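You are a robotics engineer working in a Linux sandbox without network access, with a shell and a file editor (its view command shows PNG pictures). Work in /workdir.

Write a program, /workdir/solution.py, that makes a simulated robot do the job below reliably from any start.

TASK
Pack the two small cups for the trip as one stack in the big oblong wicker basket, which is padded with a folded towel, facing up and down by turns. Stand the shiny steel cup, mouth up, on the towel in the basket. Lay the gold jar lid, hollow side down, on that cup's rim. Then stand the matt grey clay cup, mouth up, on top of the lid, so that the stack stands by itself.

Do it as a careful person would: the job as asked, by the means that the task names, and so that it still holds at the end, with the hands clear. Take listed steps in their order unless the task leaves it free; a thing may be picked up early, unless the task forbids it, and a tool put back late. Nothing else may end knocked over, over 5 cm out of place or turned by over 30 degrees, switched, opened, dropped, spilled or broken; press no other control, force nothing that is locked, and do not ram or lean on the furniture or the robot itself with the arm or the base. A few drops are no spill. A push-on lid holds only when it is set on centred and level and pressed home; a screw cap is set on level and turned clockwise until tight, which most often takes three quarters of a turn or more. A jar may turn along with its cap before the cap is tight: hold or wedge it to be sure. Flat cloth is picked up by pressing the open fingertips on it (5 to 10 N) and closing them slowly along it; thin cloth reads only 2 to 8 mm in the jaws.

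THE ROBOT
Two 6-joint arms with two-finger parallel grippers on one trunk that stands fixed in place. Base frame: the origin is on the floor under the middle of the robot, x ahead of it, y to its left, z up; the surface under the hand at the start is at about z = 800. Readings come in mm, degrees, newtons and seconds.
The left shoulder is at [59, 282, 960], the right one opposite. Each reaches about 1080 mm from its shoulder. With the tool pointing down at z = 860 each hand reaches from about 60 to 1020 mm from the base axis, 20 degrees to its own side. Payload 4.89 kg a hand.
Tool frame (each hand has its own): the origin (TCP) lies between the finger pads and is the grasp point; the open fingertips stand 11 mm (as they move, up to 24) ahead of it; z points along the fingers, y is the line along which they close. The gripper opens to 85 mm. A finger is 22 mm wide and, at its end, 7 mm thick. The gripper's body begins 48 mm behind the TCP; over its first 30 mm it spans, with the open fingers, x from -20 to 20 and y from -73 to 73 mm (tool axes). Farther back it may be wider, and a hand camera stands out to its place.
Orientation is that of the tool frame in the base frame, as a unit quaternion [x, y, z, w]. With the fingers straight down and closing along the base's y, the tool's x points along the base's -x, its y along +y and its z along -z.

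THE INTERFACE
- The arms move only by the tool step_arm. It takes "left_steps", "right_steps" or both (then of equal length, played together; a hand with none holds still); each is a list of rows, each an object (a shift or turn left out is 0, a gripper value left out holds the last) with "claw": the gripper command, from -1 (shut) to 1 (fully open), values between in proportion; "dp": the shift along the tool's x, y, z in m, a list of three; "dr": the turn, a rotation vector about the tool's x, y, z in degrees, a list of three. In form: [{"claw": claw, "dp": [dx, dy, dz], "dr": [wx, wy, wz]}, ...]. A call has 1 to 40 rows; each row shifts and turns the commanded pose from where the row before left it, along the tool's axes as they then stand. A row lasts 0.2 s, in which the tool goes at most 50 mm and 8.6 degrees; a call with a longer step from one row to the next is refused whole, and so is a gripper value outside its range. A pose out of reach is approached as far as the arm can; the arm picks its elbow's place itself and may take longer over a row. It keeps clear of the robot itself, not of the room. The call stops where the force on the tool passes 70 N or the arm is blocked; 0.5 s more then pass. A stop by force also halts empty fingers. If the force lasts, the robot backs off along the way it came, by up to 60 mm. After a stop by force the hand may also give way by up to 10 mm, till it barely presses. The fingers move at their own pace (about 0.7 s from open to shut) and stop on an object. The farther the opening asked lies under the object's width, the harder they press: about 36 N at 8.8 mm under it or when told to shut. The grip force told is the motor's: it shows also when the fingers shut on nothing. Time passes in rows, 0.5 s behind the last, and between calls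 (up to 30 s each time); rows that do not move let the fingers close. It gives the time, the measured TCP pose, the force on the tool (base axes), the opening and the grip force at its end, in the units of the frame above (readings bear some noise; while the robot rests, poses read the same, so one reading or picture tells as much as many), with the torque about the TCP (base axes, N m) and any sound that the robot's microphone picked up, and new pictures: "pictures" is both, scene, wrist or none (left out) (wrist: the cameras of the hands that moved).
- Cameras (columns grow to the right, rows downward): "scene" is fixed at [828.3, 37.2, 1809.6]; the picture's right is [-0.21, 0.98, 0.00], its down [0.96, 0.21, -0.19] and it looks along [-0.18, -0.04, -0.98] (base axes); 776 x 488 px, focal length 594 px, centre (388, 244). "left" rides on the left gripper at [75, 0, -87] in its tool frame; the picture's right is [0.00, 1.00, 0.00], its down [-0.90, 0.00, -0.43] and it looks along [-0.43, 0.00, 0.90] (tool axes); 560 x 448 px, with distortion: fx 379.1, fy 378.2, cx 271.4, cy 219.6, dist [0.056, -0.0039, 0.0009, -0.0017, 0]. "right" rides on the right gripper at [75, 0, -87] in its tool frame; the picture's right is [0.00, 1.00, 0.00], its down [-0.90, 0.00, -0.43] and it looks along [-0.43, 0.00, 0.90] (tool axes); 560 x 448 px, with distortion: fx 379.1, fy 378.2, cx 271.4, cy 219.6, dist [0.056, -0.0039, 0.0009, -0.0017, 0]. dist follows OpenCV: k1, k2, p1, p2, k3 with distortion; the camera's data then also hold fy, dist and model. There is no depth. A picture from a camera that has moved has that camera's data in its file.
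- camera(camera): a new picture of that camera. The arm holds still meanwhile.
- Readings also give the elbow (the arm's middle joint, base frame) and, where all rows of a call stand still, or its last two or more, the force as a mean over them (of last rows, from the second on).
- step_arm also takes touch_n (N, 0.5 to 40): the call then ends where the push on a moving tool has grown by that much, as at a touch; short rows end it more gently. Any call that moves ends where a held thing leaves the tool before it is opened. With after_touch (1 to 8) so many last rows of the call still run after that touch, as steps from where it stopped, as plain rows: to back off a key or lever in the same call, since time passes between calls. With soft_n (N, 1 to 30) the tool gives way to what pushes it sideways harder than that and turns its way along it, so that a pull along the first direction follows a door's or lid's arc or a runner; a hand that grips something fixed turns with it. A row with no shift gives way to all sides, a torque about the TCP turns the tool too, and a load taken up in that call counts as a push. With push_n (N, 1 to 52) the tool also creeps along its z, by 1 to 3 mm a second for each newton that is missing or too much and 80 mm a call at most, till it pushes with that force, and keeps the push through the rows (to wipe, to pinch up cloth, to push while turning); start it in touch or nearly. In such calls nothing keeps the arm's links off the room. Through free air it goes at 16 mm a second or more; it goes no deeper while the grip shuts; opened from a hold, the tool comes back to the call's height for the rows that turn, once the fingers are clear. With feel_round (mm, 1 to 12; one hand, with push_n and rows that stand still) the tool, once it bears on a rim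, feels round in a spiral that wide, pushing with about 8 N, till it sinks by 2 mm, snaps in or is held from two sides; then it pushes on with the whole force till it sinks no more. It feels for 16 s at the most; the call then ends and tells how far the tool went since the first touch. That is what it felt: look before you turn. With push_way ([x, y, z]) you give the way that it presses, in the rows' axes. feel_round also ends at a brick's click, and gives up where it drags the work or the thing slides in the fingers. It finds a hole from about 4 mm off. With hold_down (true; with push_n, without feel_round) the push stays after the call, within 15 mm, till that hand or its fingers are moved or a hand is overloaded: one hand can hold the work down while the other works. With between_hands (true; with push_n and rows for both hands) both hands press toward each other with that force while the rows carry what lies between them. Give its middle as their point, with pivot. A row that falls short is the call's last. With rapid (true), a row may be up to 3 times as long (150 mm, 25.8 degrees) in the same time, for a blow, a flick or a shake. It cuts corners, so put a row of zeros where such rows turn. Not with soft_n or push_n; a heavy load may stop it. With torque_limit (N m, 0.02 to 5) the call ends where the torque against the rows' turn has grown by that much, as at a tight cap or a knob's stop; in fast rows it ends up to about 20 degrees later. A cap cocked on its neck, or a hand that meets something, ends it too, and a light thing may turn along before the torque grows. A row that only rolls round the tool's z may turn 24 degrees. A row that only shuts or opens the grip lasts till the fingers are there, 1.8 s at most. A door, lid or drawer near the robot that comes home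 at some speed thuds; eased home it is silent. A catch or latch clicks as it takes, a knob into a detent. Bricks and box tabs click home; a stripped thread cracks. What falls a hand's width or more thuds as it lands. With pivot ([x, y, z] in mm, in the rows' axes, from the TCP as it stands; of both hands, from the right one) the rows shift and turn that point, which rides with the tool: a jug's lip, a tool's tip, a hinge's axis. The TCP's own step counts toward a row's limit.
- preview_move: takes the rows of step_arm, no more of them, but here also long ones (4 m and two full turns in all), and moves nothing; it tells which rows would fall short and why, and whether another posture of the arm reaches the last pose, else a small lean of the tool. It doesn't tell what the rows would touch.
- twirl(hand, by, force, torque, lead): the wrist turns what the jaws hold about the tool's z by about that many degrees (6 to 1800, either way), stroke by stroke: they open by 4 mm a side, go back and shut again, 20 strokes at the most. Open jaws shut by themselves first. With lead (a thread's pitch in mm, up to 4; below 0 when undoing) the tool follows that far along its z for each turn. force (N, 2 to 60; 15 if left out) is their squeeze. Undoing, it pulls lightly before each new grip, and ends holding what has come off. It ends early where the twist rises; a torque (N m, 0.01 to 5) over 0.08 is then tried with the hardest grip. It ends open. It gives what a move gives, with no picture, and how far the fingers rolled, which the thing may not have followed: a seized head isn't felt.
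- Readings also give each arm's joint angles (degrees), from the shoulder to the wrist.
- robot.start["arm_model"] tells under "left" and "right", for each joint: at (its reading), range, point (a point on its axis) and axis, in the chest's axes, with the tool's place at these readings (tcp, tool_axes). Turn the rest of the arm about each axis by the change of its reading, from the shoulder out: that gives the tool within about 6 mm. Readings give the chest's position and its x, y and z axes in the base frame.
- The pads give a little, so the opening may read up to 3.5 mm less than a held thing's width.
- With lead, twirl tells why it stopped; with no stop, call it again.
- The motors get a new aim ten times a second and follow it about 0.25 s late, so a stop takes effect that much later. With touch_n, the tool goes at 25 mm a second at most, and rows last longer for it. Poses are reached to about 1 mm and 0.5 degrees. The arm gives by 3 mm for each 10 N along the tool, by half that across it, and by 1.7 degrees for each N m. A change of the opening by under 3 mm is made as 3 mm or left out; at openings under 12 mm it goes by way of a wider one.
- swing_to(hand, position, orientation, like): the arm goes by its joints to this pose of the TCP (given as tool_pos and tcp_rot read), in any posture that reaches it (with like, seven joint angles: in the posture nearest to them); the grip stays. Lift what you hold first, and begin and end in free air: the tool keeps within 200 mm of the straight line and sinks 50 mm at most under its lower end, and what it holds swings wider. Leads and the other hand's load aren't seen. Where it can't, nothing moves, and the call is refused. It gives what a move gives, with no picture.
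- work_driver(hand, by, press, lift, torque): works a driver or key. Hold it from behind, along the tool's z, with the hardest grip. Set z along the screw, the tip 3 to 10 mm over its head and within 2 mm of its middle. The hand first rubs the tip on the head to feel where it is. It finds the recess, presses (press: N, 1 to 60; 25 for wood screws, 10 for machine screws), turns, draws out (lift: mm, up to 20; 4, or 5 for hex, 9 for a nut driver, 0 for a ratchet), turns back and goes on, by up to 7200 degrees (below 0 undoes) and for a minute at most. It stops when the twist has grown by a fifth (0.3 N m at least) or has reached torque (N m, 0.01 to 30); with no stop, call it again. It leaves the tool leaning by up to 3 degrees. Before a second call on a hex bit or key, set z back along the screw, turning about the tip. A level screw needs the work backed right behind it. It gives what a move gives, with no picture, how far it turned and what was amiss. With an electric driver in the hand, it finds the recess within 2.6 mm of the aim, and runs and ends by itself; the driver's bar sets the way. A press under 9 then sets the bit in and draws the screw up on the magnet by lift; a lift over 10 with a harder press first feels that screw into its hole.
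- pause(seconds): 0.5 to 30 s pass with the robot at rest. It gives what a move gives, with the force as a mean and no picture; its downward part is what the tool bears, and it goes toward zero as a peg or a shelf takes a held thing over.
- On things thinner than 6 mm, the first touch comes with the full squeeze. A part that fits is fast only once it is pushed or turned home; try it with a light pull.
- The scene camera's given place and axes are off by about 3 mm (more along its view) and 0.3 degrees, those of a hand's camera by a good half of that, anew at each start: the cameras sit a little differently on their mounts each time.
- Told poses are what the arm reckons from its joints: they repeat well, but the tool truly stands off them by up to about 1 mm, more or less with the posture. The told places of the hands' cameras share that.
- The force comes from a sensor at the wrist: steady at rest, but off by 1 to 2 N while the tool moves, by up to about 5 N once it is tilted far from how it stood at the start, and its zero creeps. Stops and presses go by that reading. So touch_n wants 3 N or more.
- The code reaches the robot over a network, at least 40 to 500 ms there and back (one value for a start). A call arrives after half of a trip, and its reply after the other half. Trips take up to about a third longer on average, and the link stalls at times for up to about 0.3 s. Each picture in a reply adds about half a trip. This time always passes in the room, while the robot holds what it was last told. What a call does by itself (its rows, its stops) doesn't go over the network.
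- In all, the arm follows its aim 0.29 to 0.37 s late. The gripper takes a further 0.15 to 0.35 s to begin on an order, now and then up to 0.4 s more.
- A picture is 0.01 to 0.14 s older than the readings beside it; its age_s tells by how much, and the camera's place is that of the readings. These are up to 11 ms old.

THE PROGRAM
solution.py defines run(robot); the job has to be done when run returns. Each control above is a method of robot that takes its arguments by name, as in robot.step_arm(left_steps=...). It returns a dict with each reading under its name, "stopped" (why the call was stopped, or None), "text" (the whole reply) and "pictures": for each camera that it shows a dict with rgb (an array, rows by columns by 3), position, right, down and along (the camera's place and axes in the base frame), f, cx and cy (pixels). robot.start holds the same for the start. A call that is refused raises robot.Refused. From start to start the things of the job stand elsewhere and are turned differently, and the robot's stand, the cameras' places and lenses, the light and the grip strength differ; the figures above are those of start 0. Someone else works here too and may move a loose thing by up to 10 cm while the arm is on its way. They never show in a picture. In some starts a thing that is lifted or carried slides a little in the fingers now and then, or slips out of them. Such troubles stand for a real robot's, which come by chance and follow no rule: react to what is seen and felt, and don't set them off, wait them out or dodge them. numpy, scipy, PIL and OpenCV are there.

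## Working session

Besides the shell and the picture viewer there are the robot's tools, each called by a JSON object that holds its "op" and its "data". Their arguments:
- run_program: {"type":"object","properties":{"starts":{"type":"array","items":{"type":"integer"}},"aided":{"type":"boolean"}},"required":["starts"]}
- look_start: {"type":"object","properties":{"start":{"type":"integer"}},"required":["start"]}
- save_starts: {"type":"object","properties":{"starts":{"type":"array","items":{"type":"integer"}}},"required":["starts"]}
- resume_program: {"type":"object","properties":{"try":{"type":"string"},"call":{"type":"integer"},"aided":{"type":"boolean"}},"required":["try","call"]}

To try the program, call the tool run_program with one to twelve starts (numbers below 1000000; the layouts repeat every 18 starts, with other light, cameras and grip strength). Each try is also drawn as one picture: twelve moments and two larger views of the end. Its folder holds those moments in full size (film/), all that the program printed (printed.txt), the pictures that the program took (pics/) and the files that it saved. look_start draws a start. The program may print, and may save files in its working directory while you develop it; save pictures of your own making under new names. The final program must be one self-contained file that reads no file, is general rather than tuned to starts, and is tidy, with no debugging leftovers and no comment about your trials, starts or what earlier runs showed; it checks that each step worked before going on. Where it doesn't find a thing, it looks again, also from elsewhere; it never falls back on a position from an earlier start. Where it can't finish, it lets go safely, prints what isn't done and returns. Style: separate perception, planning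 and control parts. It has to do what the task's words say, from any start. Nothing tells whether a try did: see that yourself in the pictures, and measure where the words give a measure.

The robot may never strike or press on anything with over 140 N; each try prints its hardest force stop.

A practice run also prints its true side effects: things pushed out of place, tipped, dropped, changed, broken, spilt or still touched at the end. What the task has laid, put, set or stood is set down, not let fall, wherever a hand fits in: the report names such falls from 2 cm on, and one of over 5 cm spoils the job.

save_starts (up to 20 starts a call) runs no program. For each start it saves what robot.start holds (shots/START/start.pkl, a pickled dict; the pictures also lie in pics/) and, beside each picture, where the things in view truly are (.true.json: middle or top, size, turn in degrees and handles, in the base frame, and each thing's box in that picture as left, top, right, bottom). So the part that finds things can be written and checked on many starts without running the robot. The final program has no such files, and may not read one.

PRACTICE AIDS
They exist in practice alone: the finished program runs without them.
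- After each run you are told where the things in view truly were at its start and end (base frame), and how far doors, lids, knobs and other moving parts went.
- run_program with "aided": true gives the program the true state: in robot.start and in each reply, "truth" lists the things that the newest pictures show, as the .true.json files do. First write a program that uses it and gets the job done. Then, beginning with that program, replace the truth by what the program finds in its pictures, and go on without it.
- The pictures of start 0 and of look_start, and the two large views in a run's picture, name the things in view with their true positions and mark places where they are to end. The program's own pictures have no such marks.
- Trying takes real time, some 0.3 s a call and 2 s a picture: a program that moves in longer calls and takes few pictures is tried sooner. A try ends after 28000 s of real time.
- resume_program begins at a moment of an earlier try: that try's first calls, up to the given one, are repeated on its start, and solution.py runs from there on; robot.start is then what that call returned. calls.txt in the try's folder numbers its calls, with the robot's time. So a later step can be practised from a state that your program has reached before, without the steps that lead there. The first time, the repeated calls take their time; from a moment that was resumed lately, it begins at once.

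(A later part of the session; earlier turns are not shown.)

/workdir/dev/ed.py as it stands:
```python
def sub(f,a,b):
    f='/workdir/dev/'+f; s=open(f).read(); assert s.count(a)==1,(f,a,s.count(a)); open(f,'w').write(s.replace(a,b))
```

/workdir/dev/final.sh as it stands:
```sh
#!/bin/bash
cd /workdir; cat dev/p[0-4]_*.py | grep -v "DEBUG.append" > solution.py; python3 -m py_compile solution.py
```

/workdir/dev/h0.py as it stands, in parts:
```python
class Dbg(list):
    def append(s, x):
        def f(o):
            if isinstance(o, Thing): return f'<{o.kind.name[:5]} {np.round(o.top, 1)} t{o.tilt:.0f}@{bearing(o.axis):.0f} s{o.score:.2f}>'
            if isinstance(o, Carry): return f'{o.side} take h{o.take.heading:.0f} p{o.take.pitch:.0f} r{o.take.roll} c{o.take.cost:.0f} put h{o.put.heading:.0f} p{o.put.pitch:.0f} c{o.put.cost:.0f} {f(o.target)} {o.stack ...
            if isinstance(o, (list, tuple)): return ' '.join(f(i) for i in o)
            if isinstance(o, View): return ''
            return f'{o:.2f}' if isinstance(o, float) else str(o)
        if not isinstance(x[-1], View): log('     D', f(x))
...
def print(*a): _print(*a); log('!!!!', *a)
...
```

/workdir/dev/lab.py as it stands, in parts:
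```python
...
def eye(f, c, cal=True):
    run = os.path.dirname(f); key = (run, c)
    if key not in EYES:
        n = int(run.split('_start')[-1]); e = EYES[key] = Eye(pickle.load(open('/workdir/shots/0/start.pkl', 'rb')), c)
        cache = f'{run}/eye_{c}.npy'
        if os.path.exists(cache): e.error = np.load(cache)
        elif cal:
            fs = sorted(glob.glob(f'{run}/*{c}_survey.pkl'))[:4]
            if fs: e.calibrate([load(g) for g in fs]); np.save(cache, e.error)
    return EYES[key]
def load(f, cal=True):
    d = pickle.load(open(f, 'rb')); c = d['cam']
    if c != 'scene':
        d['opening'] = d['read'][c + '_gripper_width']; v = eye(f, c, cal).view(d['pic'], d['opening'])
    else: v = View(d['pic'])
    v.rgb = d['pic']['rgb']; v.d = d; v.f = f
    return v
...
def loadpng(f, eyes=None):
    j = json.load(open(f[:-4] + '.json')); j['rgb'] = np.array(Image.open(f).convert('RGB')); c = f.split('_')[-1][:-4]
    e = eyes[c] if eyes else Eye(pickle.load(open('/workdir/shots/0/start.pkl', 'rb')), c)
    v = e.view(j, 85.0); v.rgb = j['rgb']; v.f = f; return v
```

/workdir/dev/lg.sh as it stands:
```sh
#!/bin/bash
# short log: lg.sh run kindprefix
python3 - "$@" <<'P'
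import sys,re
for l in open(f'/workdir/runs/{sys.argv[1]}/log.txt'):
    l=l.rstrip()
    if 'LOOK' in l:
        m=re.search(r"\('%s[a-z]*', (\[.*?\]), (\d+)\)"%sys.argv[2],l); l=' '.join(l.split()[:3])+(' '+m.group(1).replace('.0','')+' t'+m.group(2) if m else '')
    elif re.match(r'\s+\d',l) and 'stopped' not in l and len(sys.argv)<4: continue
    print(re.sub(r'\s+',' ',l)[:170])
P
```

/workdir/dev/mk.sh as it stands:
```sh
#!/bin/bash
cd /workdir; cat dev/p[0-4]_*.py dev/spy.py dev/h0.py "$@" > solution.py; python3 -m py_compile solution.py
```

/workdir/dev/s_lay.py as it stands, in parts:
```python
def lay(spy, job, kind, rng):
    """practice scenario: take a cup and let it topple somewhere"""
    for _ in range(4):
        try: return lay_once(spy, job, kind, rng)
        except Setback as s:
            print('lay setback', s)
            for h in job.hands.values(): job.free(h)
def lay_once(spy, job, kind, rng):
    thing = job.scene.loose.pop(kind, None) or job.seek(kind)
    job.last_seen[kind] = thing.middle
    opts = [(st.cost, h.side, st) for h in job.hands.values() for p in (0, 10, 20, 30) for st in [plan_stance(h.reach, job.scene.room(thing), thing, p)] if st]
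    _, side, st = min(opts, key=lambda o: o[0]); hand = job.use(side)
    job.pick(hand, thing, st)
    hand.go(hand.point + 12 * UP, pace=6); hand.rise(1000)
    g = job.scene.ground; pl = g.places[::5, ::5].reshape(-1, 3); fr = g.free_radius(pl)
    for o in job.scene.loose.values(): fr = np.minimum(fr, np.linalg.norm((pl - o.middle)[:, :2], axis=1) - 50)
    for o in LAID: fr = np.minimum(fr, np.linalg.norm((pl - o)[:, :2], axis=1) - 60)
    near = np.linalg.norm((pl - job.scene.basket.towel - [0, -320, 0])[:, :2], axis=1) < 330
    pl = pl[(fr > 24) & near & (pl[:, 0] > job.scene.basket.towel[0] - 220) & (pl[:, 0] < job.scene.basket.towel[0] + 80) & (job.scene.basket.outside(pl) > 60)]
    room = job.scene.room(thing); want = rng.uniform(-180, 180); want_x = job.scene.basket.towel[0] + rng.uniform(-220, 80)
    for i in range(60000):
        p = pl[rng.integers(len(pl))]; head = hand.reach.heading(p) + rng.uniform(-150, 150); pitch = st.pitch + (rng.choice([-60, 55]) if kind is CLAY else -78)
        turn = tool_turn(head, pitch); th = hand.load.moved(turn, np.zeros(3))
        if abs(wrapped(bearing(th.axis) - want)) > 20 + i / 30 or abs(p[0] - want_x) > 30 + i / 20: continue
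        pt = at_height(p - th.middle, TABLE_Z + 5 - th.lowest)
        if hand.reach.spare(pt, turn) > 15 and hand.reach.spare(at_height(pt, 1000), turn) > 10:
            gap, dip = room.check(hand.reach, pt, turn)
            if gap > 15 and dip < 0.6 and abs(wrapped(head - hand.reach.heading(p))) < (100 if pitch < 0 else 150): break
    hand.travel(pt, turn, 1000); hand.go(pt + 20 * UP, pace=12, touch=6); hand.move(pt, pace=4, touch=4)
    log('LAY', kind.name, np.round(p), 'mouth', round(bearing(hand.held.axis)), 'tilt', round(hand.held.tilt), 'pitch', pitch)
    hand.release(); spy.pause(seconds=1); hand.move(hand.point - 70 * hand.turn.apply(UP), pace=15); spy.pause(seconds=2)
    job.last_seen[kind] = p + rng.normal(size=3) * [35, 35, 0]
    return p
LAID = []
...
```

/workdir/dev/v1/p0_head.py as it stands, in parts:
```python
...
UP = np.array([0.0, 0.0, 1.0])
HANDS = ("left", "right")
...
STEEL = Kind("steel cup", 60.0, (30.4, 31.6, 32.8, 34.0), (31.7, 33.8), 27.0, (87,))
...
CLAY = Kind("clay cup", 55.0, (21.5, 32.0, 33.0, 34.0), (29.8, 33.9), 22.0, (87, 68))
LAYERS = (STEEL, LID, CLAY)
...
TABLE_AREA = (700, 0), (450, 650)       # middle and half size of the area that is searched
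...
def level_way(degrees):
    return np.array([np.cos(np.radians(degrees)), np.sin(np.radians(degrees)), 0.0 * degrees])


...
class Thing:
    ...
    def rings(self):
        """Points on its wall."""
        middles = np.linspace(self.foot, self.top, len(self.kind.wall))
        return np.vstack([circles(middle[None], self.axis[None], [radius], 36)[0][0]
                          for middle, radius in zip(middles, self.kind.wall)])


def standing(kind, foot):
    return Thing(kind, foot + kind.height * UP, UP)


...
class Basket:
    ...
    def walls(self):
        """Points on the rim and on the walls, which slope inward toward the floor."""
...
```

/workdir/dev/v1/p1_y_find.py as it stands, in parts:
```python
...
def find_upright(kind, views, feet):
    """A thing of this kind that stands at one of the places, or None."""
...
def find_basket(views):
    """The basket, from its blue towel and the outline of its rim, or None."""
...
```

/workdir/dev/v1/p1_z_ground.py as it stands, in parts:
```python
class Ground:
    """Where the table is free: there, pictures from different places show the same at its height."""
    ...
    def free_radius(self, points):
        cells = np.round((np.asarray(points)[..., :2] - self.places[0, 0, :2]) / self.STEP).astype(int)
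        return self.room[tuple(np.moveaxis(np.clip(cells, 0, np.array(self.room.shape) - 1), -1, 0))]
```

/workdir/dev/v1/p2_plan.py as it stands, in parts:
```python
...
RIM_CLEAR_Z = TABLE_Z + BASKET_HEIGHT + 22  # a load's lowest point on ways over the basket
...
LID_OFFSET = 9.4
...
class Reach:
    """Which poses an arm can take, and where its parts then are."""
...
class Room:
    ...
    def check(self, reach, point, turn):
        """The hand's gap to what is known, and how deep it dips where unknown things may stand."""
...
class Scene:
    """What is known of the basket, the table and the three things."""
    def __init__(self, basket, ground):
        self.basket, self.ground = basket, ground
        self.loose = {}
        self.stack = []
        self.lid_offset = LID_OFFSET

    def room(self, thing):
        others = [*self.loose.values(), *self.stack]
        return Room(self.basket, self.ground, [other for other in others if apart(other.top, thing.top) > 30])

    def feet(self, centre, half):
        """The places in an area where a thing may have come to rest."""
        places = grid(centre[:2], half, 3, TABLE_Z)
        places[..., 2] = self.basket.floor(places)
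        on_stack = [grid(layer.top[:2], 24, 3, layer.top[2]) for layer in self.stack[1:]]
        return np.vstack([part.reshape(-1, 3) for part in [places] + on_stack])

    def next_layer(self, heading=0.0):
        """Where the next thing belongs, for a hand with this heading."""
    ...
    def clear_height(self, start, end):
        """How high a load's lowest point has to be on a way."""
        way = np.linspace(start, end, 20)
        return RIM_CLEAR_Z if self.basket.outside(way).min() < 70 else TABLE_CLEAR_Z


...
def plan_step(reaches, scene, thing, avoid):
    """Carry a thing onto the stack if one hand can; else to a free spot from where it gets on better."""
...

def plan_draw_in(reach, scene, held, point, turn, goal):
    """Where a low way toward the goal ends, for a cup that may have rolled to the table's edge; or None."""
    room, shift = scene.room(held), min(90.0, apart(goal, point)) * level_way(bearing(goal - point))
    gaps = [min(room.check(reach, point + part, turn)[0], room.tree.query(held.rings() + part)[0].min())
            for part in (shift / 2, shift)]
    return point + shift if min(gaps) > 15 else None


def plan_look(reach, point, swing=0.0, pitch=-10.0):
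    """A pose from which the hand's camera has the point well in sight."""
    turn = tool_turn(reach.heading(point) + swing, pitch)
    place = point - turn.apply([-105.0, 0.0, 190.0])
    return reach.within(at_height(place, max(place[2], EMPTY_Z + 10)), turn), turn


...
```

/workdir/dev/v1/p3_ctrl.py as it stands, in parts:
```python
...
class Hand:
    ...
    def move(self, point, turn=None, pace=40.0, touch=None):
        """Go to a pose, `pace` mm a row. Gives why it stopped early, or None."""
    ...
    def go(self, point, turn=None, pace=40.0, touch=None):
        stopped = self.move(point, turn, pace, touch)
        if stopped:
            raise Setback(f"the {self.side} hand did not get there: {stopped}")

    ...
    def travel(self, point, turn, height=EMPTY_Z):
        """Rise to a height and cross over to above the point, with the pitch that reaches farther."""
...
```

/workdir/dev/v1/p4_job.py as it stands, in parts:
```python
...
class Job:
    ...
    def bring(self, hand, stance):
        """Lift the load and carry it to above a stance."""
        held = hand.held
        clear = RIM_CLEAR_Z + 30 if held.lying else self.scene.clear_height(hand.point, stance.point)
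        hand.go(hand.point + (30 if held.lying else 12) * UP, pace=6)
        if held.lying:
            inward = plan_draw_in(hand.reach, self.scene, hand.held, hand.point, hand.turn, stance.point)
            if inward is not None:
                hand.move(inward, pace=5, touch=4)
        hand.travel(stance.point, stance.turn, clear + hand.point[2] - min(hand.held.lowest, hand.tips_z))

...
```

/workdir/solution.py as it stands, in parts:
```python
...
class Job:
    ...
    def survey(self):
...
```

```bash
cd /workdir; cat > /tmp/edit.py <<'E'
exec(open('/workdir/dev/ed.py').read())
sub('p2_plan.py', '''        self.lid_offset = LID_OFFSET

''', '''        self.lid_offset = LID_OFFSET
        seen = np.vstack([ground.places[ground.room > 16], basket.walls()])
        self.outline = cv2.convexHull(seen[:, :2].astype(np.float32))

    def inside_table(self, point):
        """How far a point lies within the part of the table that has been seen."""
        return cv2.pointPolygonTest(self.outline, (float(point[0]), float(point[1])), True)

    def at_edge(self, thing):
        """Whether a thing could easily go off the table from where it is."""
        return self.inside_table(thing.middle) < (80 if thing.lying else 30)

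''')
s = open('/workdir/dev/p2_plan.py').read()
old = s[s.index('def plan_draw_in'):s.index('def plan_look')]
sub('p2_plan.py', old, '''def plan_draw_in(reach, scene, held, point, turn):
    """The level shift that best brings a load in from the table's edge and over free ground; zero if none does."""
    room = scene.room(held)

    def clear(shift):
        return min(room.check(reach, point + shift, turn)[0], room.tree.query(held.rings() + shift)[0].min()) > 10

    def merit(shift):
        return scene.inside_table(held.middle + shift) + min(scene.ground.free_radius(held.middle + shift), 35)

    shifts = [length * level_way(heading) for heading in range(0, 360, 20) for length in (40, 70, 100)]
    return max([np.zeros(3)] + [shift for shift in shifts if clear(shift / 2) and clear(shift)], key=merit)


''')
sub('p4_job.py', '''        held = hand.held
        clear = RIM_CLEAR_Z + 30 if held.lying else self.scene.clear_height(hand.point, stance.point)
        hand.go(hand.point + (30 if held.lying else 12) * UP, pace=6)
        if held.lying:
            inward = plan_draw_in(hand.reach, self.scene, hand.held, hand.point, hand.turn, stance.point)
            if inward is not None:
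                hand.move(inward, pace=5, touch=4)
        hand.travel(''', '''        scene, lying, at_edge = self.scene, hand.held.lying, self.scene.at_edge(hand.held)
        hand.go(hand.point + (30 if lying or at_edge else 12) * UP, pace=6)
        if at_edge:
            hand.move(hand.point + plan_draw_in(hand.reach, scene, hand.held, hand.point, hand.turn), pace=5, touch=4)
        clear = RIM_CLEAR_Z + 30 if lying else scene.clear_height(hand.point, stance.point)
        hand.travel(''')
E
python3 /tmp/edit.py; cat > /tmp/t.py <<'E'
exec(open('/workdir/dev/lab.py').read())
import re
start = pickle.load(open('/workdir/shots/0/start.pkl', 'rb'))
reaches = [Reach(start, h) for h in HANDS]
for run in ['028_start41', '028_start36', '027_start31', '028_start43']:
    fs = sorted(f for f in glob.glob(f'/workdir/runs/{run}/pics/*.png') if not os.path.basename(f).startswith('000'))[:8]
    views = [loadpng(f) for f in fs]
    basket = find_basket(views); scene = Scene(basket, Ground(views))
    for kind in LAYERS:
        t = find_upright(kind, views, scene.feet(*TABLE_AREA))
        if t: scene.loose[kind] = t
    print(run, {k.name: (np.round(t.top), round(scene.inside_table(t.middle))) for k, t in scene.loose.items()})
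    for kind in (STEEL, CLAY):
        orig = scene.loose.pop(kind)
        if kind is CLAY:
            scene.loose.clear(); scene.stack = [standing(STEEL, basket.towel)]; scene.stack.append(scene.next_layer())
        for d in [(65, -18), (70, 30), (60, -60), (50, 0), (80, 0)]:
            th = replace(orig, top=orig.top + [*d, 0])
            t0 = time.time(); plan = plan_step(reaches, scene, th, [])
            if not plan: print('  ', kind.name, d, 'no plan'); continue
            r = reaches[HANDS.index(plan.side)]
            held = replace(th, top=th.top + 30 * UP); t0 = time.time()
            s = plan_draw_in(r, scene, held, plan.take.point + 30 * UP, plan.take.turn)
            print('  ', kind.name, d, round(scene.inside_table(th.middle)), scene.at_edge(th), plan.side, plan.take.pitch, np.round(s), round(scene.inside_table(th.middle + s)), f'{time.time() - t0:.2f}s')
E
python3 /tmp/t.py
```

```text
028_start41 {'steel cup': (array([896., -98., 862.]), 84), 'gold lid': (array([797., -77., 814.]), 182), 'clay cup': (array([ 897., -197.,  855.]), 84)}
   steel cup (65, -18) 19 True right 15 [-100.    0.    0.] 119 0.06s
   steel cup (70, 30) 13 True right 20 [-100.    0.    0.] 113 0.05s
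   steel cup (60, -60) 24 True right 10 [-35.  61.   0.] 59 0.05s
   steel cup (50, 0) 34 False right 10 [-94. -34.   0.] 128 0.06s
   steel cup (80, 0) 4 True right 20 [-100.    0.    0.] 104 0.06s
   clay cup (65, -18) 19 True right 10 [-100.    0.    0.] 119 0.07s
   clay cup (70, 30) 14 True right 10 [-100.    0.    0.] 113 0.07s
   clay cup (60, -60) 24 True right 5 [-100.    0.    0.] 123 0.07s
   clay cup (50, 0) 34 False right 5 [-100.    0.    0.] 134 0.07s
   clay cup (80, 0) 4 True right 10 [-100.    0.    0.] 104 0.07s
028_start36 {'steel cup': (array([848., -51., 862.]), 103), 'gold lid': (array([750., -29., 811.]), 200), 'clay cup': (array([ 850., -149.,  854.]), 104)}
   steel cup (65, -18) 39 False left 20 [-100.    0.    0.] 139 0.06s
   steel cup (70, 30) 31 False right 20 [-100.    0.    0.] 131 0.05s
   steel cup (60, -60) 47 False right 20 [-35.  61.   0.] 78 0.05s
   steel cup (50, 0) 53 False left 15 [-94. -34.   0.] 149 0.05s
   steel cup (80, 0) 23 True left 20 [-100.    0.    0.] 123 0.05s
   clay cup (65, -18) 39 False right 5 [-100.    0.    0.] 138 0.07s
   clay cup (70, 30) 36 False right 5 [-100.    0.    0.] 136 0.07s
   clay cup (60, -60) 41 False right 0 [-100.    0.    0.] 141 0.08s
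   clay cup (50, 0) 55 False right 0 [-94.  34.   0.] 150 0.08s
   clay cup (80, 0) 25 True right 5 [-100.    0.    0.] 124 0.07s
027_start31 {'steel cup': (array([ 898., -151.,  862.]), 88), 'gold lid': (array([ 800., -131.,  813.]), 186), 'clay cup': (array([ 900., -252.,  855.]), 76)}
   steel cup (65, -18) 24 True right 15 [-100.    0.    0.] 124 0.06s
   steel cup (70, 30) 18 True right 20 [-100.    0.    0.] 117 0.05s
   steel cup (60, -60) 28 True right 15 [-77.  64.   0.] 105 0.05s
   steel cup (50, 0) 38 False right 15 [-94. -34.   0.] 133 0.05s
   steel cup (80, 0) 8 True right 20 [-100.    0.    0.] 108 0.06s
   clay cup (65, -18) 9 True right 20 [-100.    0.    0.] 107 0.07s
   clay cup (70, 30) 15 True right 20 [-94.  34.   0.] 111 0.07s
   clay cup (60, -60) 5 True right 20 [-94.  34.   0.] 104 0.07s
   clay cup (50, 0) 28 True right 20 [-100.    0.    0.] 125 0.07s
   clay cup (80, 0) -2 True right 20 [-94.  34.   0.] 97 0.07s
028_start43 {'steel cup': (array([ 946., -101.,  858.]), 35), 'gold lid': (array([849., -84., 812.]), 131), 'clay cup': (array([ 947., -200.,  852.]), -5)}
   steel cup (65, -18) -32 True right 25 [-94.  34.   0.] 68 0.06s
   steel cup (70, 30) -18 True right 30 [-100.    0.    0.] 74 0.06s
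   steel cup (60, -60) -44 True right 20 [-35.  61.   0.] 12 0.05s
   steel cup (50, 0) -12 True right 25 [-100.    0.    0.] 81 0.06s
   steel cup (80, 0) -39 True right 30 [-100.    0.    0.] 53 0.06s
   clay cup (65, -18) -72 True right 20 [-77.  64.   0.] 24 0.07s
   clay cup (70, 30) -58 True right 25 [-94.  34.   0.] 42 0.07s
   clay cup (60, -60) -83 True right 15 [-94.  34.   0.] 16 0.07s
   clay cup (50, 0) -51 True right 15 [-94.  34.   0.] 49 0.08s
   clay cup (80, 0) -79 True right 25 [-94.  34.   0.] 21 0.07s
```

```bash
cd /workdir; dev/final.sh; awk 'length>120' solution.py; python3 -m pyflakes solution.py 2>&1 | head; diff dev/final_v1.py.txt solution.py
```

```text
python3.13: No module named pyflakes
728a729,738
>         seen = np.vstack([ground.places[ground.room > 16], basket.walls()])
>         self.outline = cv2.convexHull(seen[:, :2].astype(np.float32))
> 
>     def inside_table(self, point):
>         """How far a point lies within the part of the table that has been seen."""
>         return cv2.pointPolygonTest(self.outline, (float(point[0]), float(point[1])), True)
> 
>     def at_edge(self, thing):
>         """Whether a thing could easily go off the table from where it is."""
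>         return self.inside_table(thing.middle) < (80 if thing.lying else 30)
879,884c889,900
< def plan_draw_in(reach, scene, held, point, turn, goal):
<     """Where a low way toward the goal ends, for a cup that may have rolled to the table's edge; or None."""
<     room, shift = scene.room(held), min(90.0, apart(goal, point)) * level_way(bearing(goal - point))
<     gaps = [min(room.check(reach, point + part, turn)[0], room.tree.query(held.rings() + part)[0].min())
<             for part in (shift / 2, shift)]
<     return point + shift if min(gaps) > 15 else None
---
> def plan_draw_in(reach, scene, held, point, turn):
>     """The level shift that best brings a load in from the table's edge and over free ground; zero if none does."""
>     room = scene.room(held)
> 
>     def clear(shift):
>         return min(room.check(reach, point + shift, turn)[0], room.tree.query(held.rings() + shift)[0].min()) > 10
> 
>     def merit(shift):
>         return scene.inside_table(held.middle + shift) + min(scene.ground.free_radius(held.middle + shift), 35)
> 
>     shifts = [length * level_way(heading) for heading in range(0, 360, 20) for length in (40, 70, 100)]
>     return max([np.zeros(3)] + [shift for shift in shifts if clear(shift / 2) and clear(shift)], key=merit)
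1204,1210c1220,1224
<         held = hand.held
<         clear = RIM_CLEAR_Z + 30 if held.lying else self.scene.clear_height(hand.point, stance.point)
<         hand.go(hand.point + (30 if held.lying else 12) * UP, pace=6)
<         if held.lying:
<             inward = plan_draw_in(hand.reach, self.scene, hand.held, hand.point, hand.turn, stance.point)
<             if inward is not None:
<                 hand.move(inward, pace=5, touch=4)
---
>         scene, lying, at_edge = self.scene, hand.held.lying, self.scene.at_edge(hand.held)
>         hand.go(hand.point + (30 if lying or at_edge else 12) * UP, pace=6)
>         if at_edge:
>             hand.move(hand.point + plan_draw_in(hand.reach, scene, hand.held, hand.point, hand.turn), pace=5, touch=4)
>         clear = RIM_CLEAR_Z + 30 if lying else scene.clear_height(hand.point, stance.point)
```

{"op": "run_program", "data": {"starts": [41]}}

```text
start 41: the program ran to its end; ended at 283 s after 141 calls; force stops 0; side effects: none; picture: runs/029_start41/film.png
truly, at the start (base frame, mm): dosing cup middle [900.0, -100.0, 830.0], turned 0.0 degrees; folded tea towel middle [850.0, 180.0, 816.0], turned 0.0 degrees; lid middle [800.0, -80.0, 807.0], turned 0.0 degrees; unfired clay cup middle [900.0, -200.0, 828.0], turned 0.0 degrees; banding wheel head middle [607.0, 220.0, 885.0], turned to -0.0 degrees (shut 0.0, open 360.0); stapler arm middle [520.0, -369.0, 841.0], turned to -0.0 degrees (shut 0.0, open 9.0); banding wheel middle [600.0, 220.0, 830.0], turned 90.0 degrees; card reader middle [670.0, -233.0, 827.0], turned 90.0 degrees; tape dispenser middle [620.0, -370.0, 836.0], turned 95.0 degrees; stapler middle [520.0, -370.0, 816.0], turned 90.0 degrees; card reader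 five key middle [711.0, -233.0, 831.0], slid to -0.0 (shut 0.0, open 2.0); slip brush middle [503.0, 80.0, 804.0], turned 0.0 degrees; card reader cancel key middle [743.0, -249.0, 825.0], slid to -0.0 (shut 0.0, open 2.0); plain terracotta pot middle [550.0, 380.0, 846.0], turned 0.0 degrees; card reader enter key middle [743.0, -216.0, 825.0], slid to -0.0 (shut 0.0, open 2.0); sheet of wrapping paper middle [590.0, -100.0, 800.0], its own corners [[713.0, -196.0, 800.0], [706.0, 4.0, 800.0], [467.0, -4.0, 801.0], [474.0, -204.0, 800.0]], 100% lying open
truly, at the end (base frame, mm): dosing cup middle [850.0, 186.0, 855.0], turned 44.0 degrees; folded tea towel middle [850.0, 180.0, 816.0], turned 0.0 degrees; lid middle [851.0, 196.0, 892.0], turned 19.0 degrees; unfired clay cup middle [852.0, 196.0, 926.0], turned 27.0 degrees; spare jar lid middle [520.0, 520.0, 872.0], turned -90.0 degrees; stapler arm middle [520.0, -369.0, 841.0], turned to -0.0 degrees (shut 0.0, open 9.0); plain terracotta pot middle [550.0, 380.0, 846.0], turned 0.0 degrees; spare jar middle [520.0, 520.0, 837.0], turned -90.0 degrees; stapler middle [520.0, -370.0, 816.0], turned 90.0 degrees; banding wheel head middle [607.0, 220.0, 885.0], turned to -0.0 degrees (shut 0.0, open 360.0); tape dispenser middle [620.0, -370.0, 836.0], turned 95.0 degrees; seed bead jar middle [540.0, 620.0, 837.0], turned -90.0 degrees; cone of red wool middle [740.0, 420.0, 865.0], turned 0.0 degrees; banding wheel middle [600.0, 220.0, 830.0], turned 90.0 degrees; card reader middle [670.0, -233.0, 827.0], turned 90.0 degrees; yarn core middle [720.0, 540.0, 842.0], turned 0.0 degrees
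truly, parts that move: banding wheel head turns from 0 (shut) to 360 (open) degrees: -0 at the start, -0 to -0 on the way, -0 at the end; stapler arm turns from 0 (shut) to 9 (open) degrees: -0 at the start, -0 to -0 on the way, -0 at the end; card reader five key slides from 0 (shut) to 2 (open) mm: -0 at the start, -0 to -0 on the way, -0 at the end; card reader cancel key slides from 0 (shut) to 2 (open) mm: -0 at the start, -0 to -0 on the way, -0 at the end; card reader enter key slides from 0 (shut) to 2 (open) mm: -0 at the start, -0 to -0 on the way, -0 at the end; calculator 8 key slides from 0 (shut) to 3 (open) mm: -0 at the start, -0 to -0 on the way, -0 at the end; calculator 9 key slides from 0 (shut) to 3 (open) mm: -0 at the start, -0 to -0 on the way, -0 at the end; calculator 7 key slides from 0 (shut) to 3 (open) mm: -0 at the start, -0 to -0 on the way, -0 at the end
Setback: the steel cup is no longer where it was seen
Setback: the steel cup slipped from the right hand
The stack stands in the basket.
```

View /workdir/runs/029_start41/film.png

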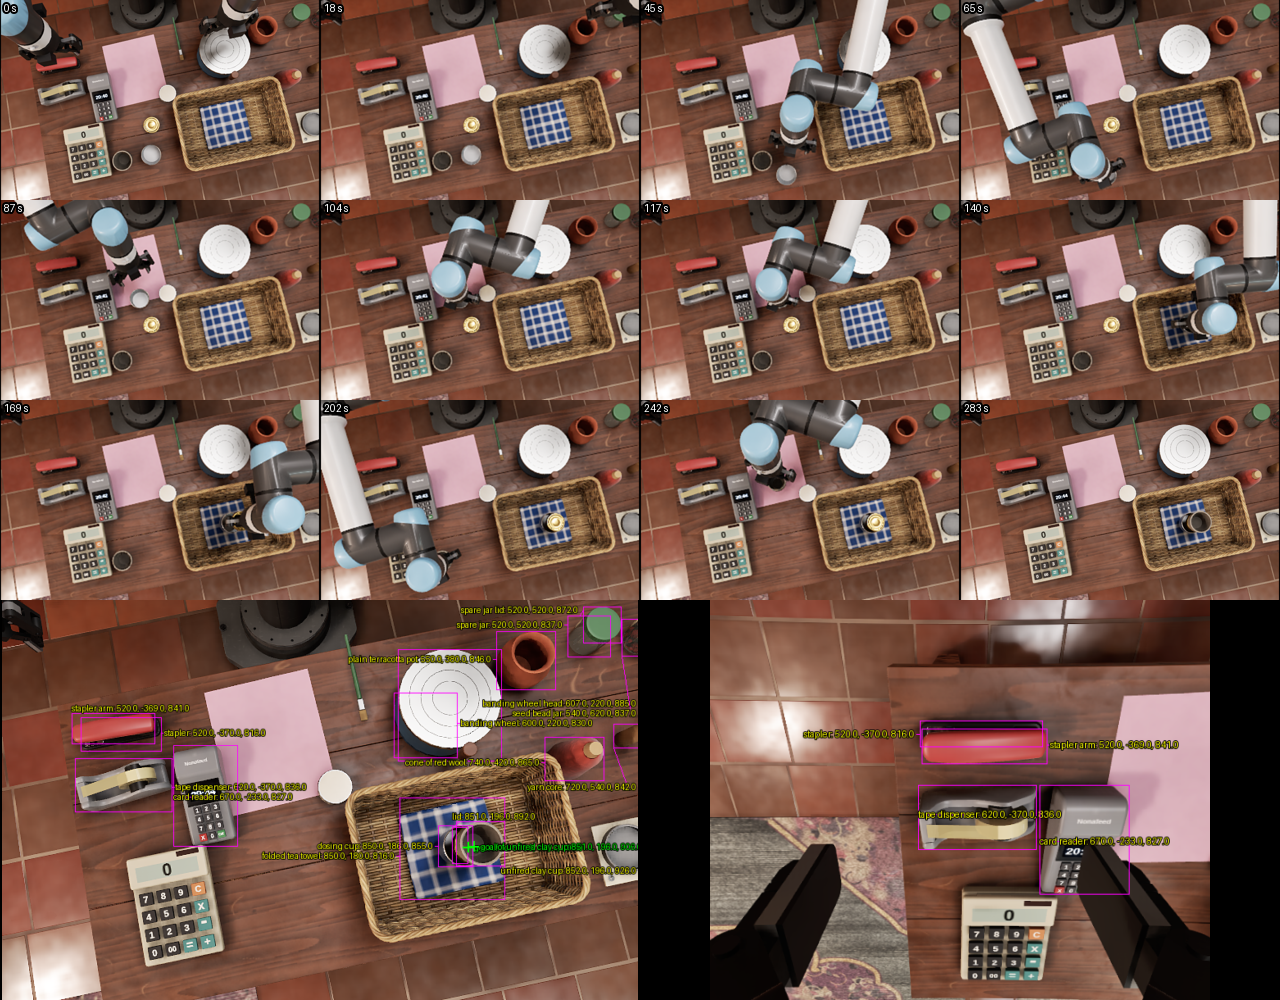

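```bash
cd /workdir; cp solution.py dev/final_v2.py.txt; sed 's/rng.uniform(-220, 80)/rng.uniform(55, 80)/' dev/s_lay.py > /tmp/s_edge.py; cat >> /tmp/s_edge.py <<'E'

def prepare(spy, job):
    rng = np.random.default_rng(int(spy.start['pictures']['scene']['rgb'].sum()))
    job.survey()
    LAID.append(lay(spy, job, CLAY, rng))
_draw = plan_draw_in
def plan_draw_in(reach, scene, held, point, turn):
    s = _draw(reach, scene, held, point, turn)
    print('DRAW', held.kind.name, held.lying, np.round(held.middle), round(scene.inside_table(held.middle)), np.round(s))
    return s
E
dev/mk.sh /tmp/s_edge.py
```

```text
(no output)
```

{"op": "run_program", "data": {"starts": [2,5,7], "aided": true}}

```text
start 2: the program ran to its end; ended at 459 s after 201 calls; force stops 0; side effects: none; picture: runs/030_start2/film.png
truly, at the start (base frame, mm): dosing cup middle [950.0, -100.0, 830.0], turned 0.0 degrees; folded tea towel middle [900.0, 180.0, 816.0], turned 0.0 degrees; lid middle [850.0, -80.0, 807.0], turned 0.0 degrees; unfired clay cup middle [950.0, -200.0, 828.0], turned 0.0 degrees; banding wheel head middle [657.0, 220.0, 885.0], turned to -0.0 degrees (shut 0.0, open 360.0); plain terracotta pot middle [600.0, 380.0, 846.0], turned 0.0 degrees; banding wheel middle [650.0, 220.0, 830.0], turned 90.0 degrees; stapler arm middle [570.0, -369.0, 841.0], turned to -0.0 degrees (shut 0.0, open 9.0); stapler middle [570.0, -370.0, 816.0], turned 90.0 degrees; spare jar lid middle [570.0, 520.0, 872.0], turned -90.0 degrees; cone of red wool middle [790.0, 420.0, 865.0], turned 0.0 degrees; slip brush middle [553.0, 80.0, 804.0], turned 0.0 degrees; card reader middle [720.0, -233.0, 827.0], turned 90.0 degrees; tape dispenser middle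 [670.0, -370.0, 836.0], turned 95.0 degrees; spare jar middle [570.0, 520.0, 837.0], turned -90.0 degrees; sheet of wrapping paper middle [640.0, -100.0, 800.0], its own corners [[763.0, -196.0, 800.0], [756.0, 4.0, 800.0], [517.0, -4.0, 801.0], [524.0, -204.0, 800.0]], 100% lying open
truly, at the end (base frame, mm): dosing cup middle [896.0, 188.0, 855.0], turned 22.0 degrees; folded tea towel middle [900.0, 180.0, 816.0], turned 0.0 degrees; lid middle [895.0, 197.0, 892.0], turned -22.0 degrees; unfired clay cup middle [897.0, 197.0, 926.0], turned 158.0 degrees; spare jar lid middle [570.0, 520.0, 872.0], turned -90.0 degrees; stapler arm middle [570.0, -369.0, 841.0], turned to -0.0 degrees (shut 0.0, open 9.0); plain terracotta pot middle [600.0, 380.0, 846.0], turned 0.0 degrees; spare jar middle [570.0, 520.0, 837.0], turned -90.0 degrees; stapler middle [570.0, -370.0, 816.0], turned 90.0 degrees; banding wheel head middle [657.0, 220.0, 885.0], turned to -0.0 degrees (shut 0.0, open 360.0); seed bead jar lid middle [590.0, 620.0, 872.0], turned -90.0 degrees; tape dispenser middle [670.0, -370.0, 836.0], turned 95.0 degrees; seed bead jar middle [590.0, 620.0, 837.0], turned -90.0 degrees; banding wheel middle [650.0, 220.0, 830.0], turned 90.0 degrees; card reader middle [720.0, -233.0, 827.0], turned 90.0 degrees; cone of red wool middle [790.0, 420.0, 865.0], turned 0.0 degrees
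truly, parts that move: banding wheel head turns from 0 (shut) to 360 (open) degrees: -0 at the start, -0 to -0 on the way, -0 at the end; stapler arm turns from 0 (shut) to 9 (open) degrees: -0 at the start, -0 to -0 on the way, -0 at the end; card reader five key slides from 0 (shut) to 2 (open) mm: -0 at the start, -0 to -0 on the way, -0 at the end; card reader cancel key slides from 0 (shut) to 2 (open) mm: -0 at the start, -0 to -0 on the way, -0 at the end; card reader enter key slides from 0 (shut) to 2 (open) mm: -0 at the start, -0 to -0 on the way, -0 at the end; calculator 8 key slides from 0 (shut) to 3 (open) mm: -0 at the start, -0 to -0 on the way, -0 at the end; calculator 9 key slides from 0 (shut) to 3 (open) mm: -0 at the start, -0 to -0 on the way, -0 at the end; calculator 7 key slides from 0 (shut) to 3 (open) mm: -0 at the start, -0 to -0 on the way, -0 at the end
lay setback the clay cup is no longer where it was seen
Setback: the clay cup slipped from the right hand
done

start 5: the program ran to its end; ended at 601 s after 297 calls; force stops 0; side effects: none; picture: runs/030_start5/film.png
truly, at the start (base frame, mm): dosing cup middle [900.0, -100.0, 830.0], turned 0.0 degrees; folded tea towel middle [850.0, 180.0, 816.0], turned 0.0 degrees; lid middle [800.0, -80.0, 807.0], turned 0.0 degrees; unfired clay cup middle [900.0, -200.0, 828.0], turned 0.0 degrees; banding wheel head middle [607.0, 220.0, 885.0], turned to -0.0 degrees (shut 0.0, open 360.0); banding wheel middle [600.0, 220.0, 830.0], turned 90.0 degrees; slip brush middle [503.0, 80.0, 804.0], turned 0.0 degrees; plain terracotta pot middle [550.0, 380.0, 846.0], turned 0.0 degrees; stapler arm middle [520.0, -369.0, 841.0], turned to -0.0 degrees (shut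 0.0, open 9.0); stapler middle [520.0, -370.0, 816.0], turned 90.0 degrees; card reader middle [670.0, -233.0, 827.0], turned 90.0 degrees; tape dispenser middle [620.0, -370.0, 836.0], turned 95.0 degrees; white slip tin middle [700.0, 0.0, 809.0], turned 0.0 degrees; card reader five key middle [711.0, -233.0, 831.0], slid to -0.0 (shut 0.0, open 2.0); sheet of wrapping paper middle [590.0, -100.0, 800.0], its own corners [[713.0, -196.0, 800.0], [706.0, 4.0, 800.0], [467.0, -4.0, 801.0], [474.0, -204.0, 800.0]], 100% lying open; cone of red wool middle [740.0, 420.0, 865.0], turned 0.0 degrees
truly, at the end (base frame, mm): dosing cup middle [846.0, 187.0, 855.0], turned -40.0 degrees; folded tea towel middle [850.0, 180.0, 816.0], turned 0.0 degrees; lid middle [846.0, 196.0, 892.0], turned -56.0 degrees; unfired clay cup middle [847.0, 198.0, 926.0], turned 143.0 degrees; spare jar lid middle [520.0, 520.0, 872.0], turned -90.0 degrees; stapler arm middle [520.0, -369.0, 841.0], turned to -0.0 degrees (shut 0.0, open 9.0); plain terracotta pot middle [550.0, 380.0, 846.0], turned 0.0 degrees; spare jar middle [520.0, 520.0, 837.0], turned -90.0 degrees; stapler middle [520.0, -370.0, 816.0], turned 90.0 degrees; banding wheel head middle [607.0, 220.0, 885.0], turned to -0.0 degrees (shut 0.0, open 360.0); tape dispenser middle [620.0, -370.0, 836.0], turned 95.0 degrees; cone of red wool middle [740.0, 420.0, 865.0], turned 0.0 degrees; banding wheel middle [600.0, 220.0, 830.0], turned 90.0 degrees; card reader middle [670.0, -233.0, 827.0], turned 90.0 degrees; yarn core middle [720.0, 540.0, 842.0], turned 0.0 degrees; card reader five key middle [711.0, -233.0, 831.0], slid to -0.0 (shut 0.0, open 2.0)
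truly, parts that move: banding wheel head turns from 0 (shut) to 360 (open) degrees: -0 at the start, -0 to -0 on the way, -0 at the end; stapler arm turns from 0 (shut) to 9 (open) degrees: -0 at the start, -0 to -0 on the way, -0 at the end; card reader five key slides from 0 (shut) to 2 (open) mm: -0 at the start, -0 to -0 on the way, -0 at the end; card reader cancel key slides from 0 (shut) to 2 (open) mm: -0 at the start, -0 to -0 on the way, -0 at the end; card reader enter key slides from 0 (shut) to 2 (open) mm: -0 at the start, -0 to -0 on the way, -0 at the end; calculator 8 key slides from 0 (shut) to 3 (open) mm: -0 at the start, -0 to -0 on the way, -0 at the end; calculator 9 key slides from 0 (shut) to 3 (open) mm: -0 at the start, -0 to -0 on the way, -0 at the end; calculator 7 key slides from 0 (shut) to 3 (open) mm: -0 at the start, -0 to -0 on the way, -0 at the end
Setback: the steel cup slipped from the left hand
DRAW steel cup True [ 990. -138.  866.] -20 [-100.    0.    0.]
Setback: the steel cup slipped from the right hand
Setback: the steel cup slipped from the left hand
Setback: the steel cup did not come to stand where it should
Setback: the steel cup did not come to stand where it should
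Setback: the steel cup did not come to stand where it should
Setback: the steel cup did not come to stand where it should
Setback: the fingers met something on their way to the clay cup
done

start 7: the program ran to its end; ended at 629 s after 458 calls; force stops 0; side effects: raw cup tipped; picture: runs/030_start7/film.png
truly, at the start (base frame, mm): dosing cup middle [950.0, -100.0, 830.0], turned 0.0 degrees; folded tea towel middle [900.0, 180.0, 816.0], turned 0.0 degrees; lid middle [850.0, -80.0, 807.0], turned 0.0 degrees; unfired clay cup middle [950.0, -200.0, 828.0], turned 0.0 degrees; banding wheel head middle [657.0, 220.0, 885.0], turned to -0.0 degrees (shut 0.0, open 360.0); stapler arm middle [570.0, -369.0, 841.0], turned to -0.0 degrees (shut 0.0, open 9.0); stapler middle [570.0, -370.0, 816.0], turned 90.0 degrees; card reader middle [720.0, -233.0, 827.0], turned 90.0 degrees; banding wheel middle [650.0, 220.0, 830.0], turned 90.0 degrees; tape dispenser middle [670.0, -370.0, 836.0], turned 95.0 degrees; slip brush middle [553.0, 80.0, 804.0], turned 0.0 degrees; plain terracotta pot middle [600.0, 380.0, 846.0], turned 0.0 degrees; sheet of wrapping paper middle [640.0, -100.0, 800.0], its own corners [[763.0, -196.0, 800.0], [756.0, 4.0, 800.0], [517.0, -4.0, 801.0], [524.0, -204.0, 800.0]], 100% lying open; card reader five key middle [761.0, -233.0, 831.0], slid to -0.0 (shut 0.0, open 2.0); card reader cancel key middle [793.0, -249.0, 825.0], slid to -0.0 (shut 0.0, open 2.0); card reader enter key middle [793.0, -216.0, 825.0], slid to -0.0 (shut 0.0, open 2.0)
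truly, at the end (base frame, mm): dosing cup middle [683.0, -80.0, 830.0], turned 12.0 degrees; folded tea towel middle [900.0, 180.0, 816.0], turned 0.0 degrees; lid middle [850.0, -80.0, 807.0], turned 0.0 degrees; unfired clay cup middle [692.0, -151.0, 831.0], turned 57.0 degrees; spare jar lid middle [570.0, 520.0, 872.0], turned -90.0 degrees; stapler arm middle [570.0, -369.0, 841.0], turned to -0.0 degrees (shut 0.0, open 9.0); plain terracotta pot middle [600.0, 380.0, 846.0], turned 0.0 degrees; spare jar middle [570.0, 520.0, 837.0], turned -90.0 degrees; stapler middle [570.0, -370.0, 816.0], turned 90.0 degrees; banding wheel head middle [657.0, 220.0, 885.0], turned to -0.0 degrees (shut 0.0, open 360.0); seed bead jar lid middle [590.0, 620.0, 872.0], turned -90.0 degrees; tape dispenser middle [670.0, -370.0, 836.0], turned 95.0 degrees; seed bead jar middle [590.0, 620.0, 837.0], turned -90.0 degrees; banding wheel middle [650.0, 220.0, 830.0], turned 90.0 degrees; cone of red wool middle [790.0, 420.0, 865.0], turned 0.0 degrees; card reader middle [720.0, -232.0, 827.0], turned 90.0 degrees
truly, parts that move: banding wheel head turns from 0 (shut) to 360 (open) degrees: -0 at the start, -0 to -0 on the way, -0 at the end; stapler arm turns from 0 (shut) to 9 (open) degrees: -0 at the start, -0 to -0 on the way, -0 at the end; card reader five key slides from 0 (shut) to 2 (open) mm: -0 at the start, -0 to -0 on the way, -0 at the end; card reader cancel key slides from 0 (shut) to 2 (open) mm: -0 at the start, -0 to -0 on the way, -0 at the end; card reader enter key slides from 0 (shut) to 2 (open) mm: -0 at the start, -0 to -0 on the way, -0 at the end; calculator 8 key slides from 0 (shut) to 3 (open) mm: -0 at the start, -0 to -0 on the way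, -0 at the end; calculator 9 key slides from 0 (shut) to 3 (open) mm: -0 at the start, -0 to -0 on the way, -0 at the end; calculator 7 key slides from 0 (shut) to 3 (open) mm: -0 at the start, -0 to -0 on the way, -0 at the end
o stand where it should
Setback: the steel cup did not come to stand where it should
Setback: the steel cup did not come to stand where it should
Setback: the steel cup did not come to stand where it should
Setback: the steel cup did not come to stand where it should
Setback: the steel cup did not come to stand where it should
Setback: the steel cup did not come to stand where it should
Setback: the steel cup did not come to stand where it should
Setback: the steel cup did not come to stand where it should
Setback: the steel cup did not come to stand where it should
Setback: the steel cup did not come to stand where it should
Setback: the steel cup did not come to stand where it should
Setback: the steel cup did not come to stand where it should
Setback: the steel cup did not come to stand where it should
Setback: the steel cup did not come to stand where it should
Setback: the steel cup did not come to stand where it should
Setback: the steel cup did not come to stand where it should
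Setback: the steel cup did not come to stand where it should
Setback: the steel cup did not come to stand where it should
Setback: the steel cup did not come to stand where it should
Setback: the steel cup did not come to stand where it should
Setback: the steel cup did not come to stand where it should
Setback: the steel cup did not come to stand where it should
Setback: the steel cup did not come to stand where it should
Setback: the steel cup did not come to stand where it should
Setback: the steel cup did not come to stand where it should
Setback: the steel cup did not come to stand where it should
Setback: the steel cup did not come to stand where it should
Setback: the steel cup did not come to stand where it should
Setback: the steel cup did not come to stand where it should
Setback: the steel cup did not come to stand where it should
Setback: the steel cup did not come to stand where it should
Setback: the steel cup did not come to stand where it should
Setback: the steel cup did not come to stand where it should
Setback: the steel cup did not come to stand where it should
Setback: the steel cup did not come to stand where it should
Setback: the steel cup did not come to stand where it should
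Setback: the steel cup did not come to stand where it should
Setback: the steel cup did not come to stand where it should
Setback: the steel cup did not come to stand where it should
the steel cup did not come to stand where it should; not in place: steel cup, gold lid, clay cup
```

```bash
cd /workdir; cp dev/final_v2.py.txt solution.py; dev/lg.sh 030_start7 dos | head -90
```

```text
LOOK 1 look-over-table [950, -100, 830] t0
LOOK 2 look-over-table [950, -100, 830] t0
LOOK 3 look-over-table [950, -100, 830] t0
LOOK 4 look-over-table [950, -100, 830] t0
LOOK 5 look-over-table [950, -100, 830] t0
LOOK 6 look-over-table [950, -100, 830] t0
LOOK 7 look-over-table [950, -100, 830] t0
LOOK 8 look-over-table [950, -100, 830] t0
 D [150. 147.] 90 [ 3. -6. 0.] 0.85
 D [150. 147.] 173 [-0. 30. -7.] 0.14
LOOK 9 pick [950, -100, 830] t0
 D <clay [ 950.1 -199.6 856.1] t0@137 s1.96> 1.00
LOOK 10 pick [950, -100, 830] t0
 D <clay [ 949.9 -199. 855.8] t0@-149 s1.83> 1.00
LOOK 11 pick [950, -100, 830] t0
 D <clay [ 950.8 -199.4 856.5] t0@-173 s1.67> 0.97
LAY clay cup [ 690. -150. 800.] mouth 93 tilt 60 pitch -50
 D PLAN <steel [948.8 -98.7 862.4] t0@83 s1.66> right take h12 p15 r0 c16 put h16 p15 c15 <steel [ 690. -100. 860.] t0@0 s1.00> False
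LOOK 12 pick [950, -100, 830] t0
 D <steel [949.6 -99. 861.9] t0@55 s1.63> 1.00
LOOK 13 pick [950, -100, 830] t0
 D <steel [949.1 -99.1 861.5] t0@83 s1.65> 1.00
LOOK 14 pick [950, -100, 830] t0
 D <steel [949.6 -98.4 862.4] t0@161 s1.64> 1.00
LOOK 15 look-at-load [691, -101, 908] t0
 D <steel [691.2 -99.8 939.4] t0@-129 s1.67> 0.67
 119.5 r 6 [688.3, -100.3, 891.0] 67.3 24.3 [0.6, 0.3, -0.2] stopped in row 6 (right hand): the force on the tool changed
LOOK 16 look-at-load [690, -101, 870] t0
 D <steel [689.6 -99.9 900.9] t1@-155 s1.71> 0.67
 121.7 r 2 [688.5, -99.6, 891.1] 67.3 24.7 [1.0, 0.6, 0.9] stopped in row 2 (right hand): the force on the tool changed
LOOK 17 look-at-load [690, -100, 870] t0
 D <steel [689.8 -99.3 901.1] t1@-145 s1.71> 0.67
 123.8 r 2 [688.6, -99.9, 891.1] 67.3 24.5 [0.5, 0.7, 0.3] stopped in row 2 (right hand): the force on the tool changed
LOOK 18 look-at-load [690, -100, 870] t0
 D <steel [689.6 -99.6 901.2] t1@-161 s1.73> 0.67
!!!! Setback: the steel cup did not come to stand where it should
LOOK 19 look-at-load [691, -100, 909] t0
 D <steel [691.1 -99.7 940.2] t1@-150 s1.68> 0.67
 132.1 r 6 [689.6, -100.2, 891.3] 67.3 24.4 [0.8, 0.3, 0.6] stopped in row 6 (right hand): the force on the tool changed
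LOOK 20 look-at-load [691, -101, 871] t0
 D <steel [ 690.4 -100. 901.5] t1@-147 s1.72> 0.67
 134.1 r 2 [688.6, -99.7, 891.1] 67.3 24.2 [0.6, 0.5, 0.5] stopped in row 2 (right hand): the force on the tool changed
LOOK 21 look-at-load [690, -100, 870] t0
 D <steel [689.8 -99.4 901.1] t1@-160 s1.73> 0.67
 136.4 r 2 [688.9, -100.9, 891.3] 67.3 24.6 [0.8, 0.3, -0.7] stopped in row 2 (right hand): the force on the tool changed
LOOK 22 look-at-load [690, -101, 871] t0
 D <steel [ 689.8 -100.7 901.4] t1@-175 s1.73> 0.67
!!!! Setback: the steel cup did not come to stand where it should
LOOK 23 look-at-load [692, -100, 909] t0
 D <steel [691.3 -99.7 940.2] t1@-169 s1.71> 0.67
 144.8 r 6 [688.5, -99.3, 890.7] 67.3 24.5 [0.7, 0.7, 0.8] stopped in row 6 (right hand): the force on the tool changed
LOOK 24 look-at-load [690, -100, 870] t0
 D <steel [689.5 -99.3 900.8] t1@-157 s1.62> 0.64
 147.0 r 2 [688.7, -99.8, 890.7] 67.3 24.4 [0.5, 0.6, 0.7] stopped in row 2 (right hand): the force on the tool changed
LOOK 25 look-at-load [690, -100, 870] t0
 D <steel [689.9 -99.4 900.6] t1@-163 s1.69> 0.67
 149.1 r 2 [688.7, -99.5, 890.6] 67.3 24.2 [0.9, 0.3, 0.3] stopped in row 2 (right hand): the force on the tool changed
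LOOK 26 look-at-load [690, -100, 870] t1
 D <steel [689.8 -99.1 900.6] t1@-170 s1.70> 0.67
!!!! Setback: the steel cup did not come to stand where it should
LOOK 27 look-at-load [691, -100, 910] t1
 D <steel [691.1 -99.8 940.6] t1@-170 s1.66> 0.67
 157.5 r 6 [689.2, -100.3, 891.1] 67.3 24.3 [0.7, 0.5, 0.3] stopped in row 6 (right hand): the force on the tool changed
LOOK 28 look-at-load [691, -101, 871] t1
 D <steel [ 689.7 -100.2 901.4] t1@-156 s1.66> 0.64
 159.7 r 2 [689.4, -100.5, 891.2] 67.3 24.2 [0.6, 0.4, 0.0] stopped in row 2 (right hand): the force on the tool changed
LOOK 29 look-at-load [691, -101, 871] t1
 D <steel [ 690.4 -100.2 901.3] t1@-170 s1.71> 0.67
 161.7 r 2 [689.0, -100.3, 891.2] 67.3 24.5 [0.7, 0.5, -0.2] stopped in row 2 (right hand): the force on the tool changed
LOOK 30 look-at-load [691, -101, 871] t1
 D <steel [ 689.8 -100.1 901.3] t1@-157 s1.67> 0.67
!!!! Setback: the steel cup did not come to stand where it should
LOOK 31 look-at-load [692, -100, 909] t1
 D <steel [691.6 -99.5 940. ] t1@-151 s1.61> 0.67
 170.1 r 6 [688.9, -100.5, 891.3] 67.3 24.8 [0.7, 0.3, -0.2] stopped in row 6 (right hand): the force on the tool changed
LOOK 32 look-at-load [691, -101, 871] t1
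 D <steel [ 690.1 -100.3 901.2] t1@-141 s1.68> 0.67
 172.1 r 2 [688.5, -100.5, 891.3] 67.3 24.8 [0.7, 0.1, -0.5] stopped in row 2 (right hand): the force on the tool changed
LOOK 33 look-at-load [690, -101, 871] t1
 D <steel [ 689.5 -100.1 901.3] t1@-147 s1.64> 0.67
 174.1 r 2 [688.6, -100.4, 891.2] 67.3 24.5 [0.6, 0.3, -0.1] stopped in row 2 (right hand): the force on the tool changed
LOOK 34 look-at-load [690, -101, 871] t1
 D <steel [ 689.7 -100.1 901.2] t1@-141 s1.67> 0.67
!!!! Setback: the steel cup did not come to stand where it should
LOOK 35 look-at-load [691, -101, 910] t1
 D <steel [690.3 -99.9 940.4] t2@-167 s1.68> 0.64
 182.5 r 6 [689.2, -100.0, 891.3] 67.3 23.2 [0.9, 0.5, 0.2] stopped in row 6 (right hand): the force on the tool changed
LOOK 36 look-at-load [691, -100, 871] t1
 D <steel [689.9 -99.8 900.9] t2@-162 s1.68> 0.67
 184.6 r 2 [689.2, -100.5, 891.4] 67.3 24.1 [0.7, 0.2, 0.0] stopped in row 2 (right hand): the force on the tool changedTraceback (most recent call last):
  File "<stdin>", line 7, in <module>
BrokenPipeError: [Errno 32] Broken pipe
```

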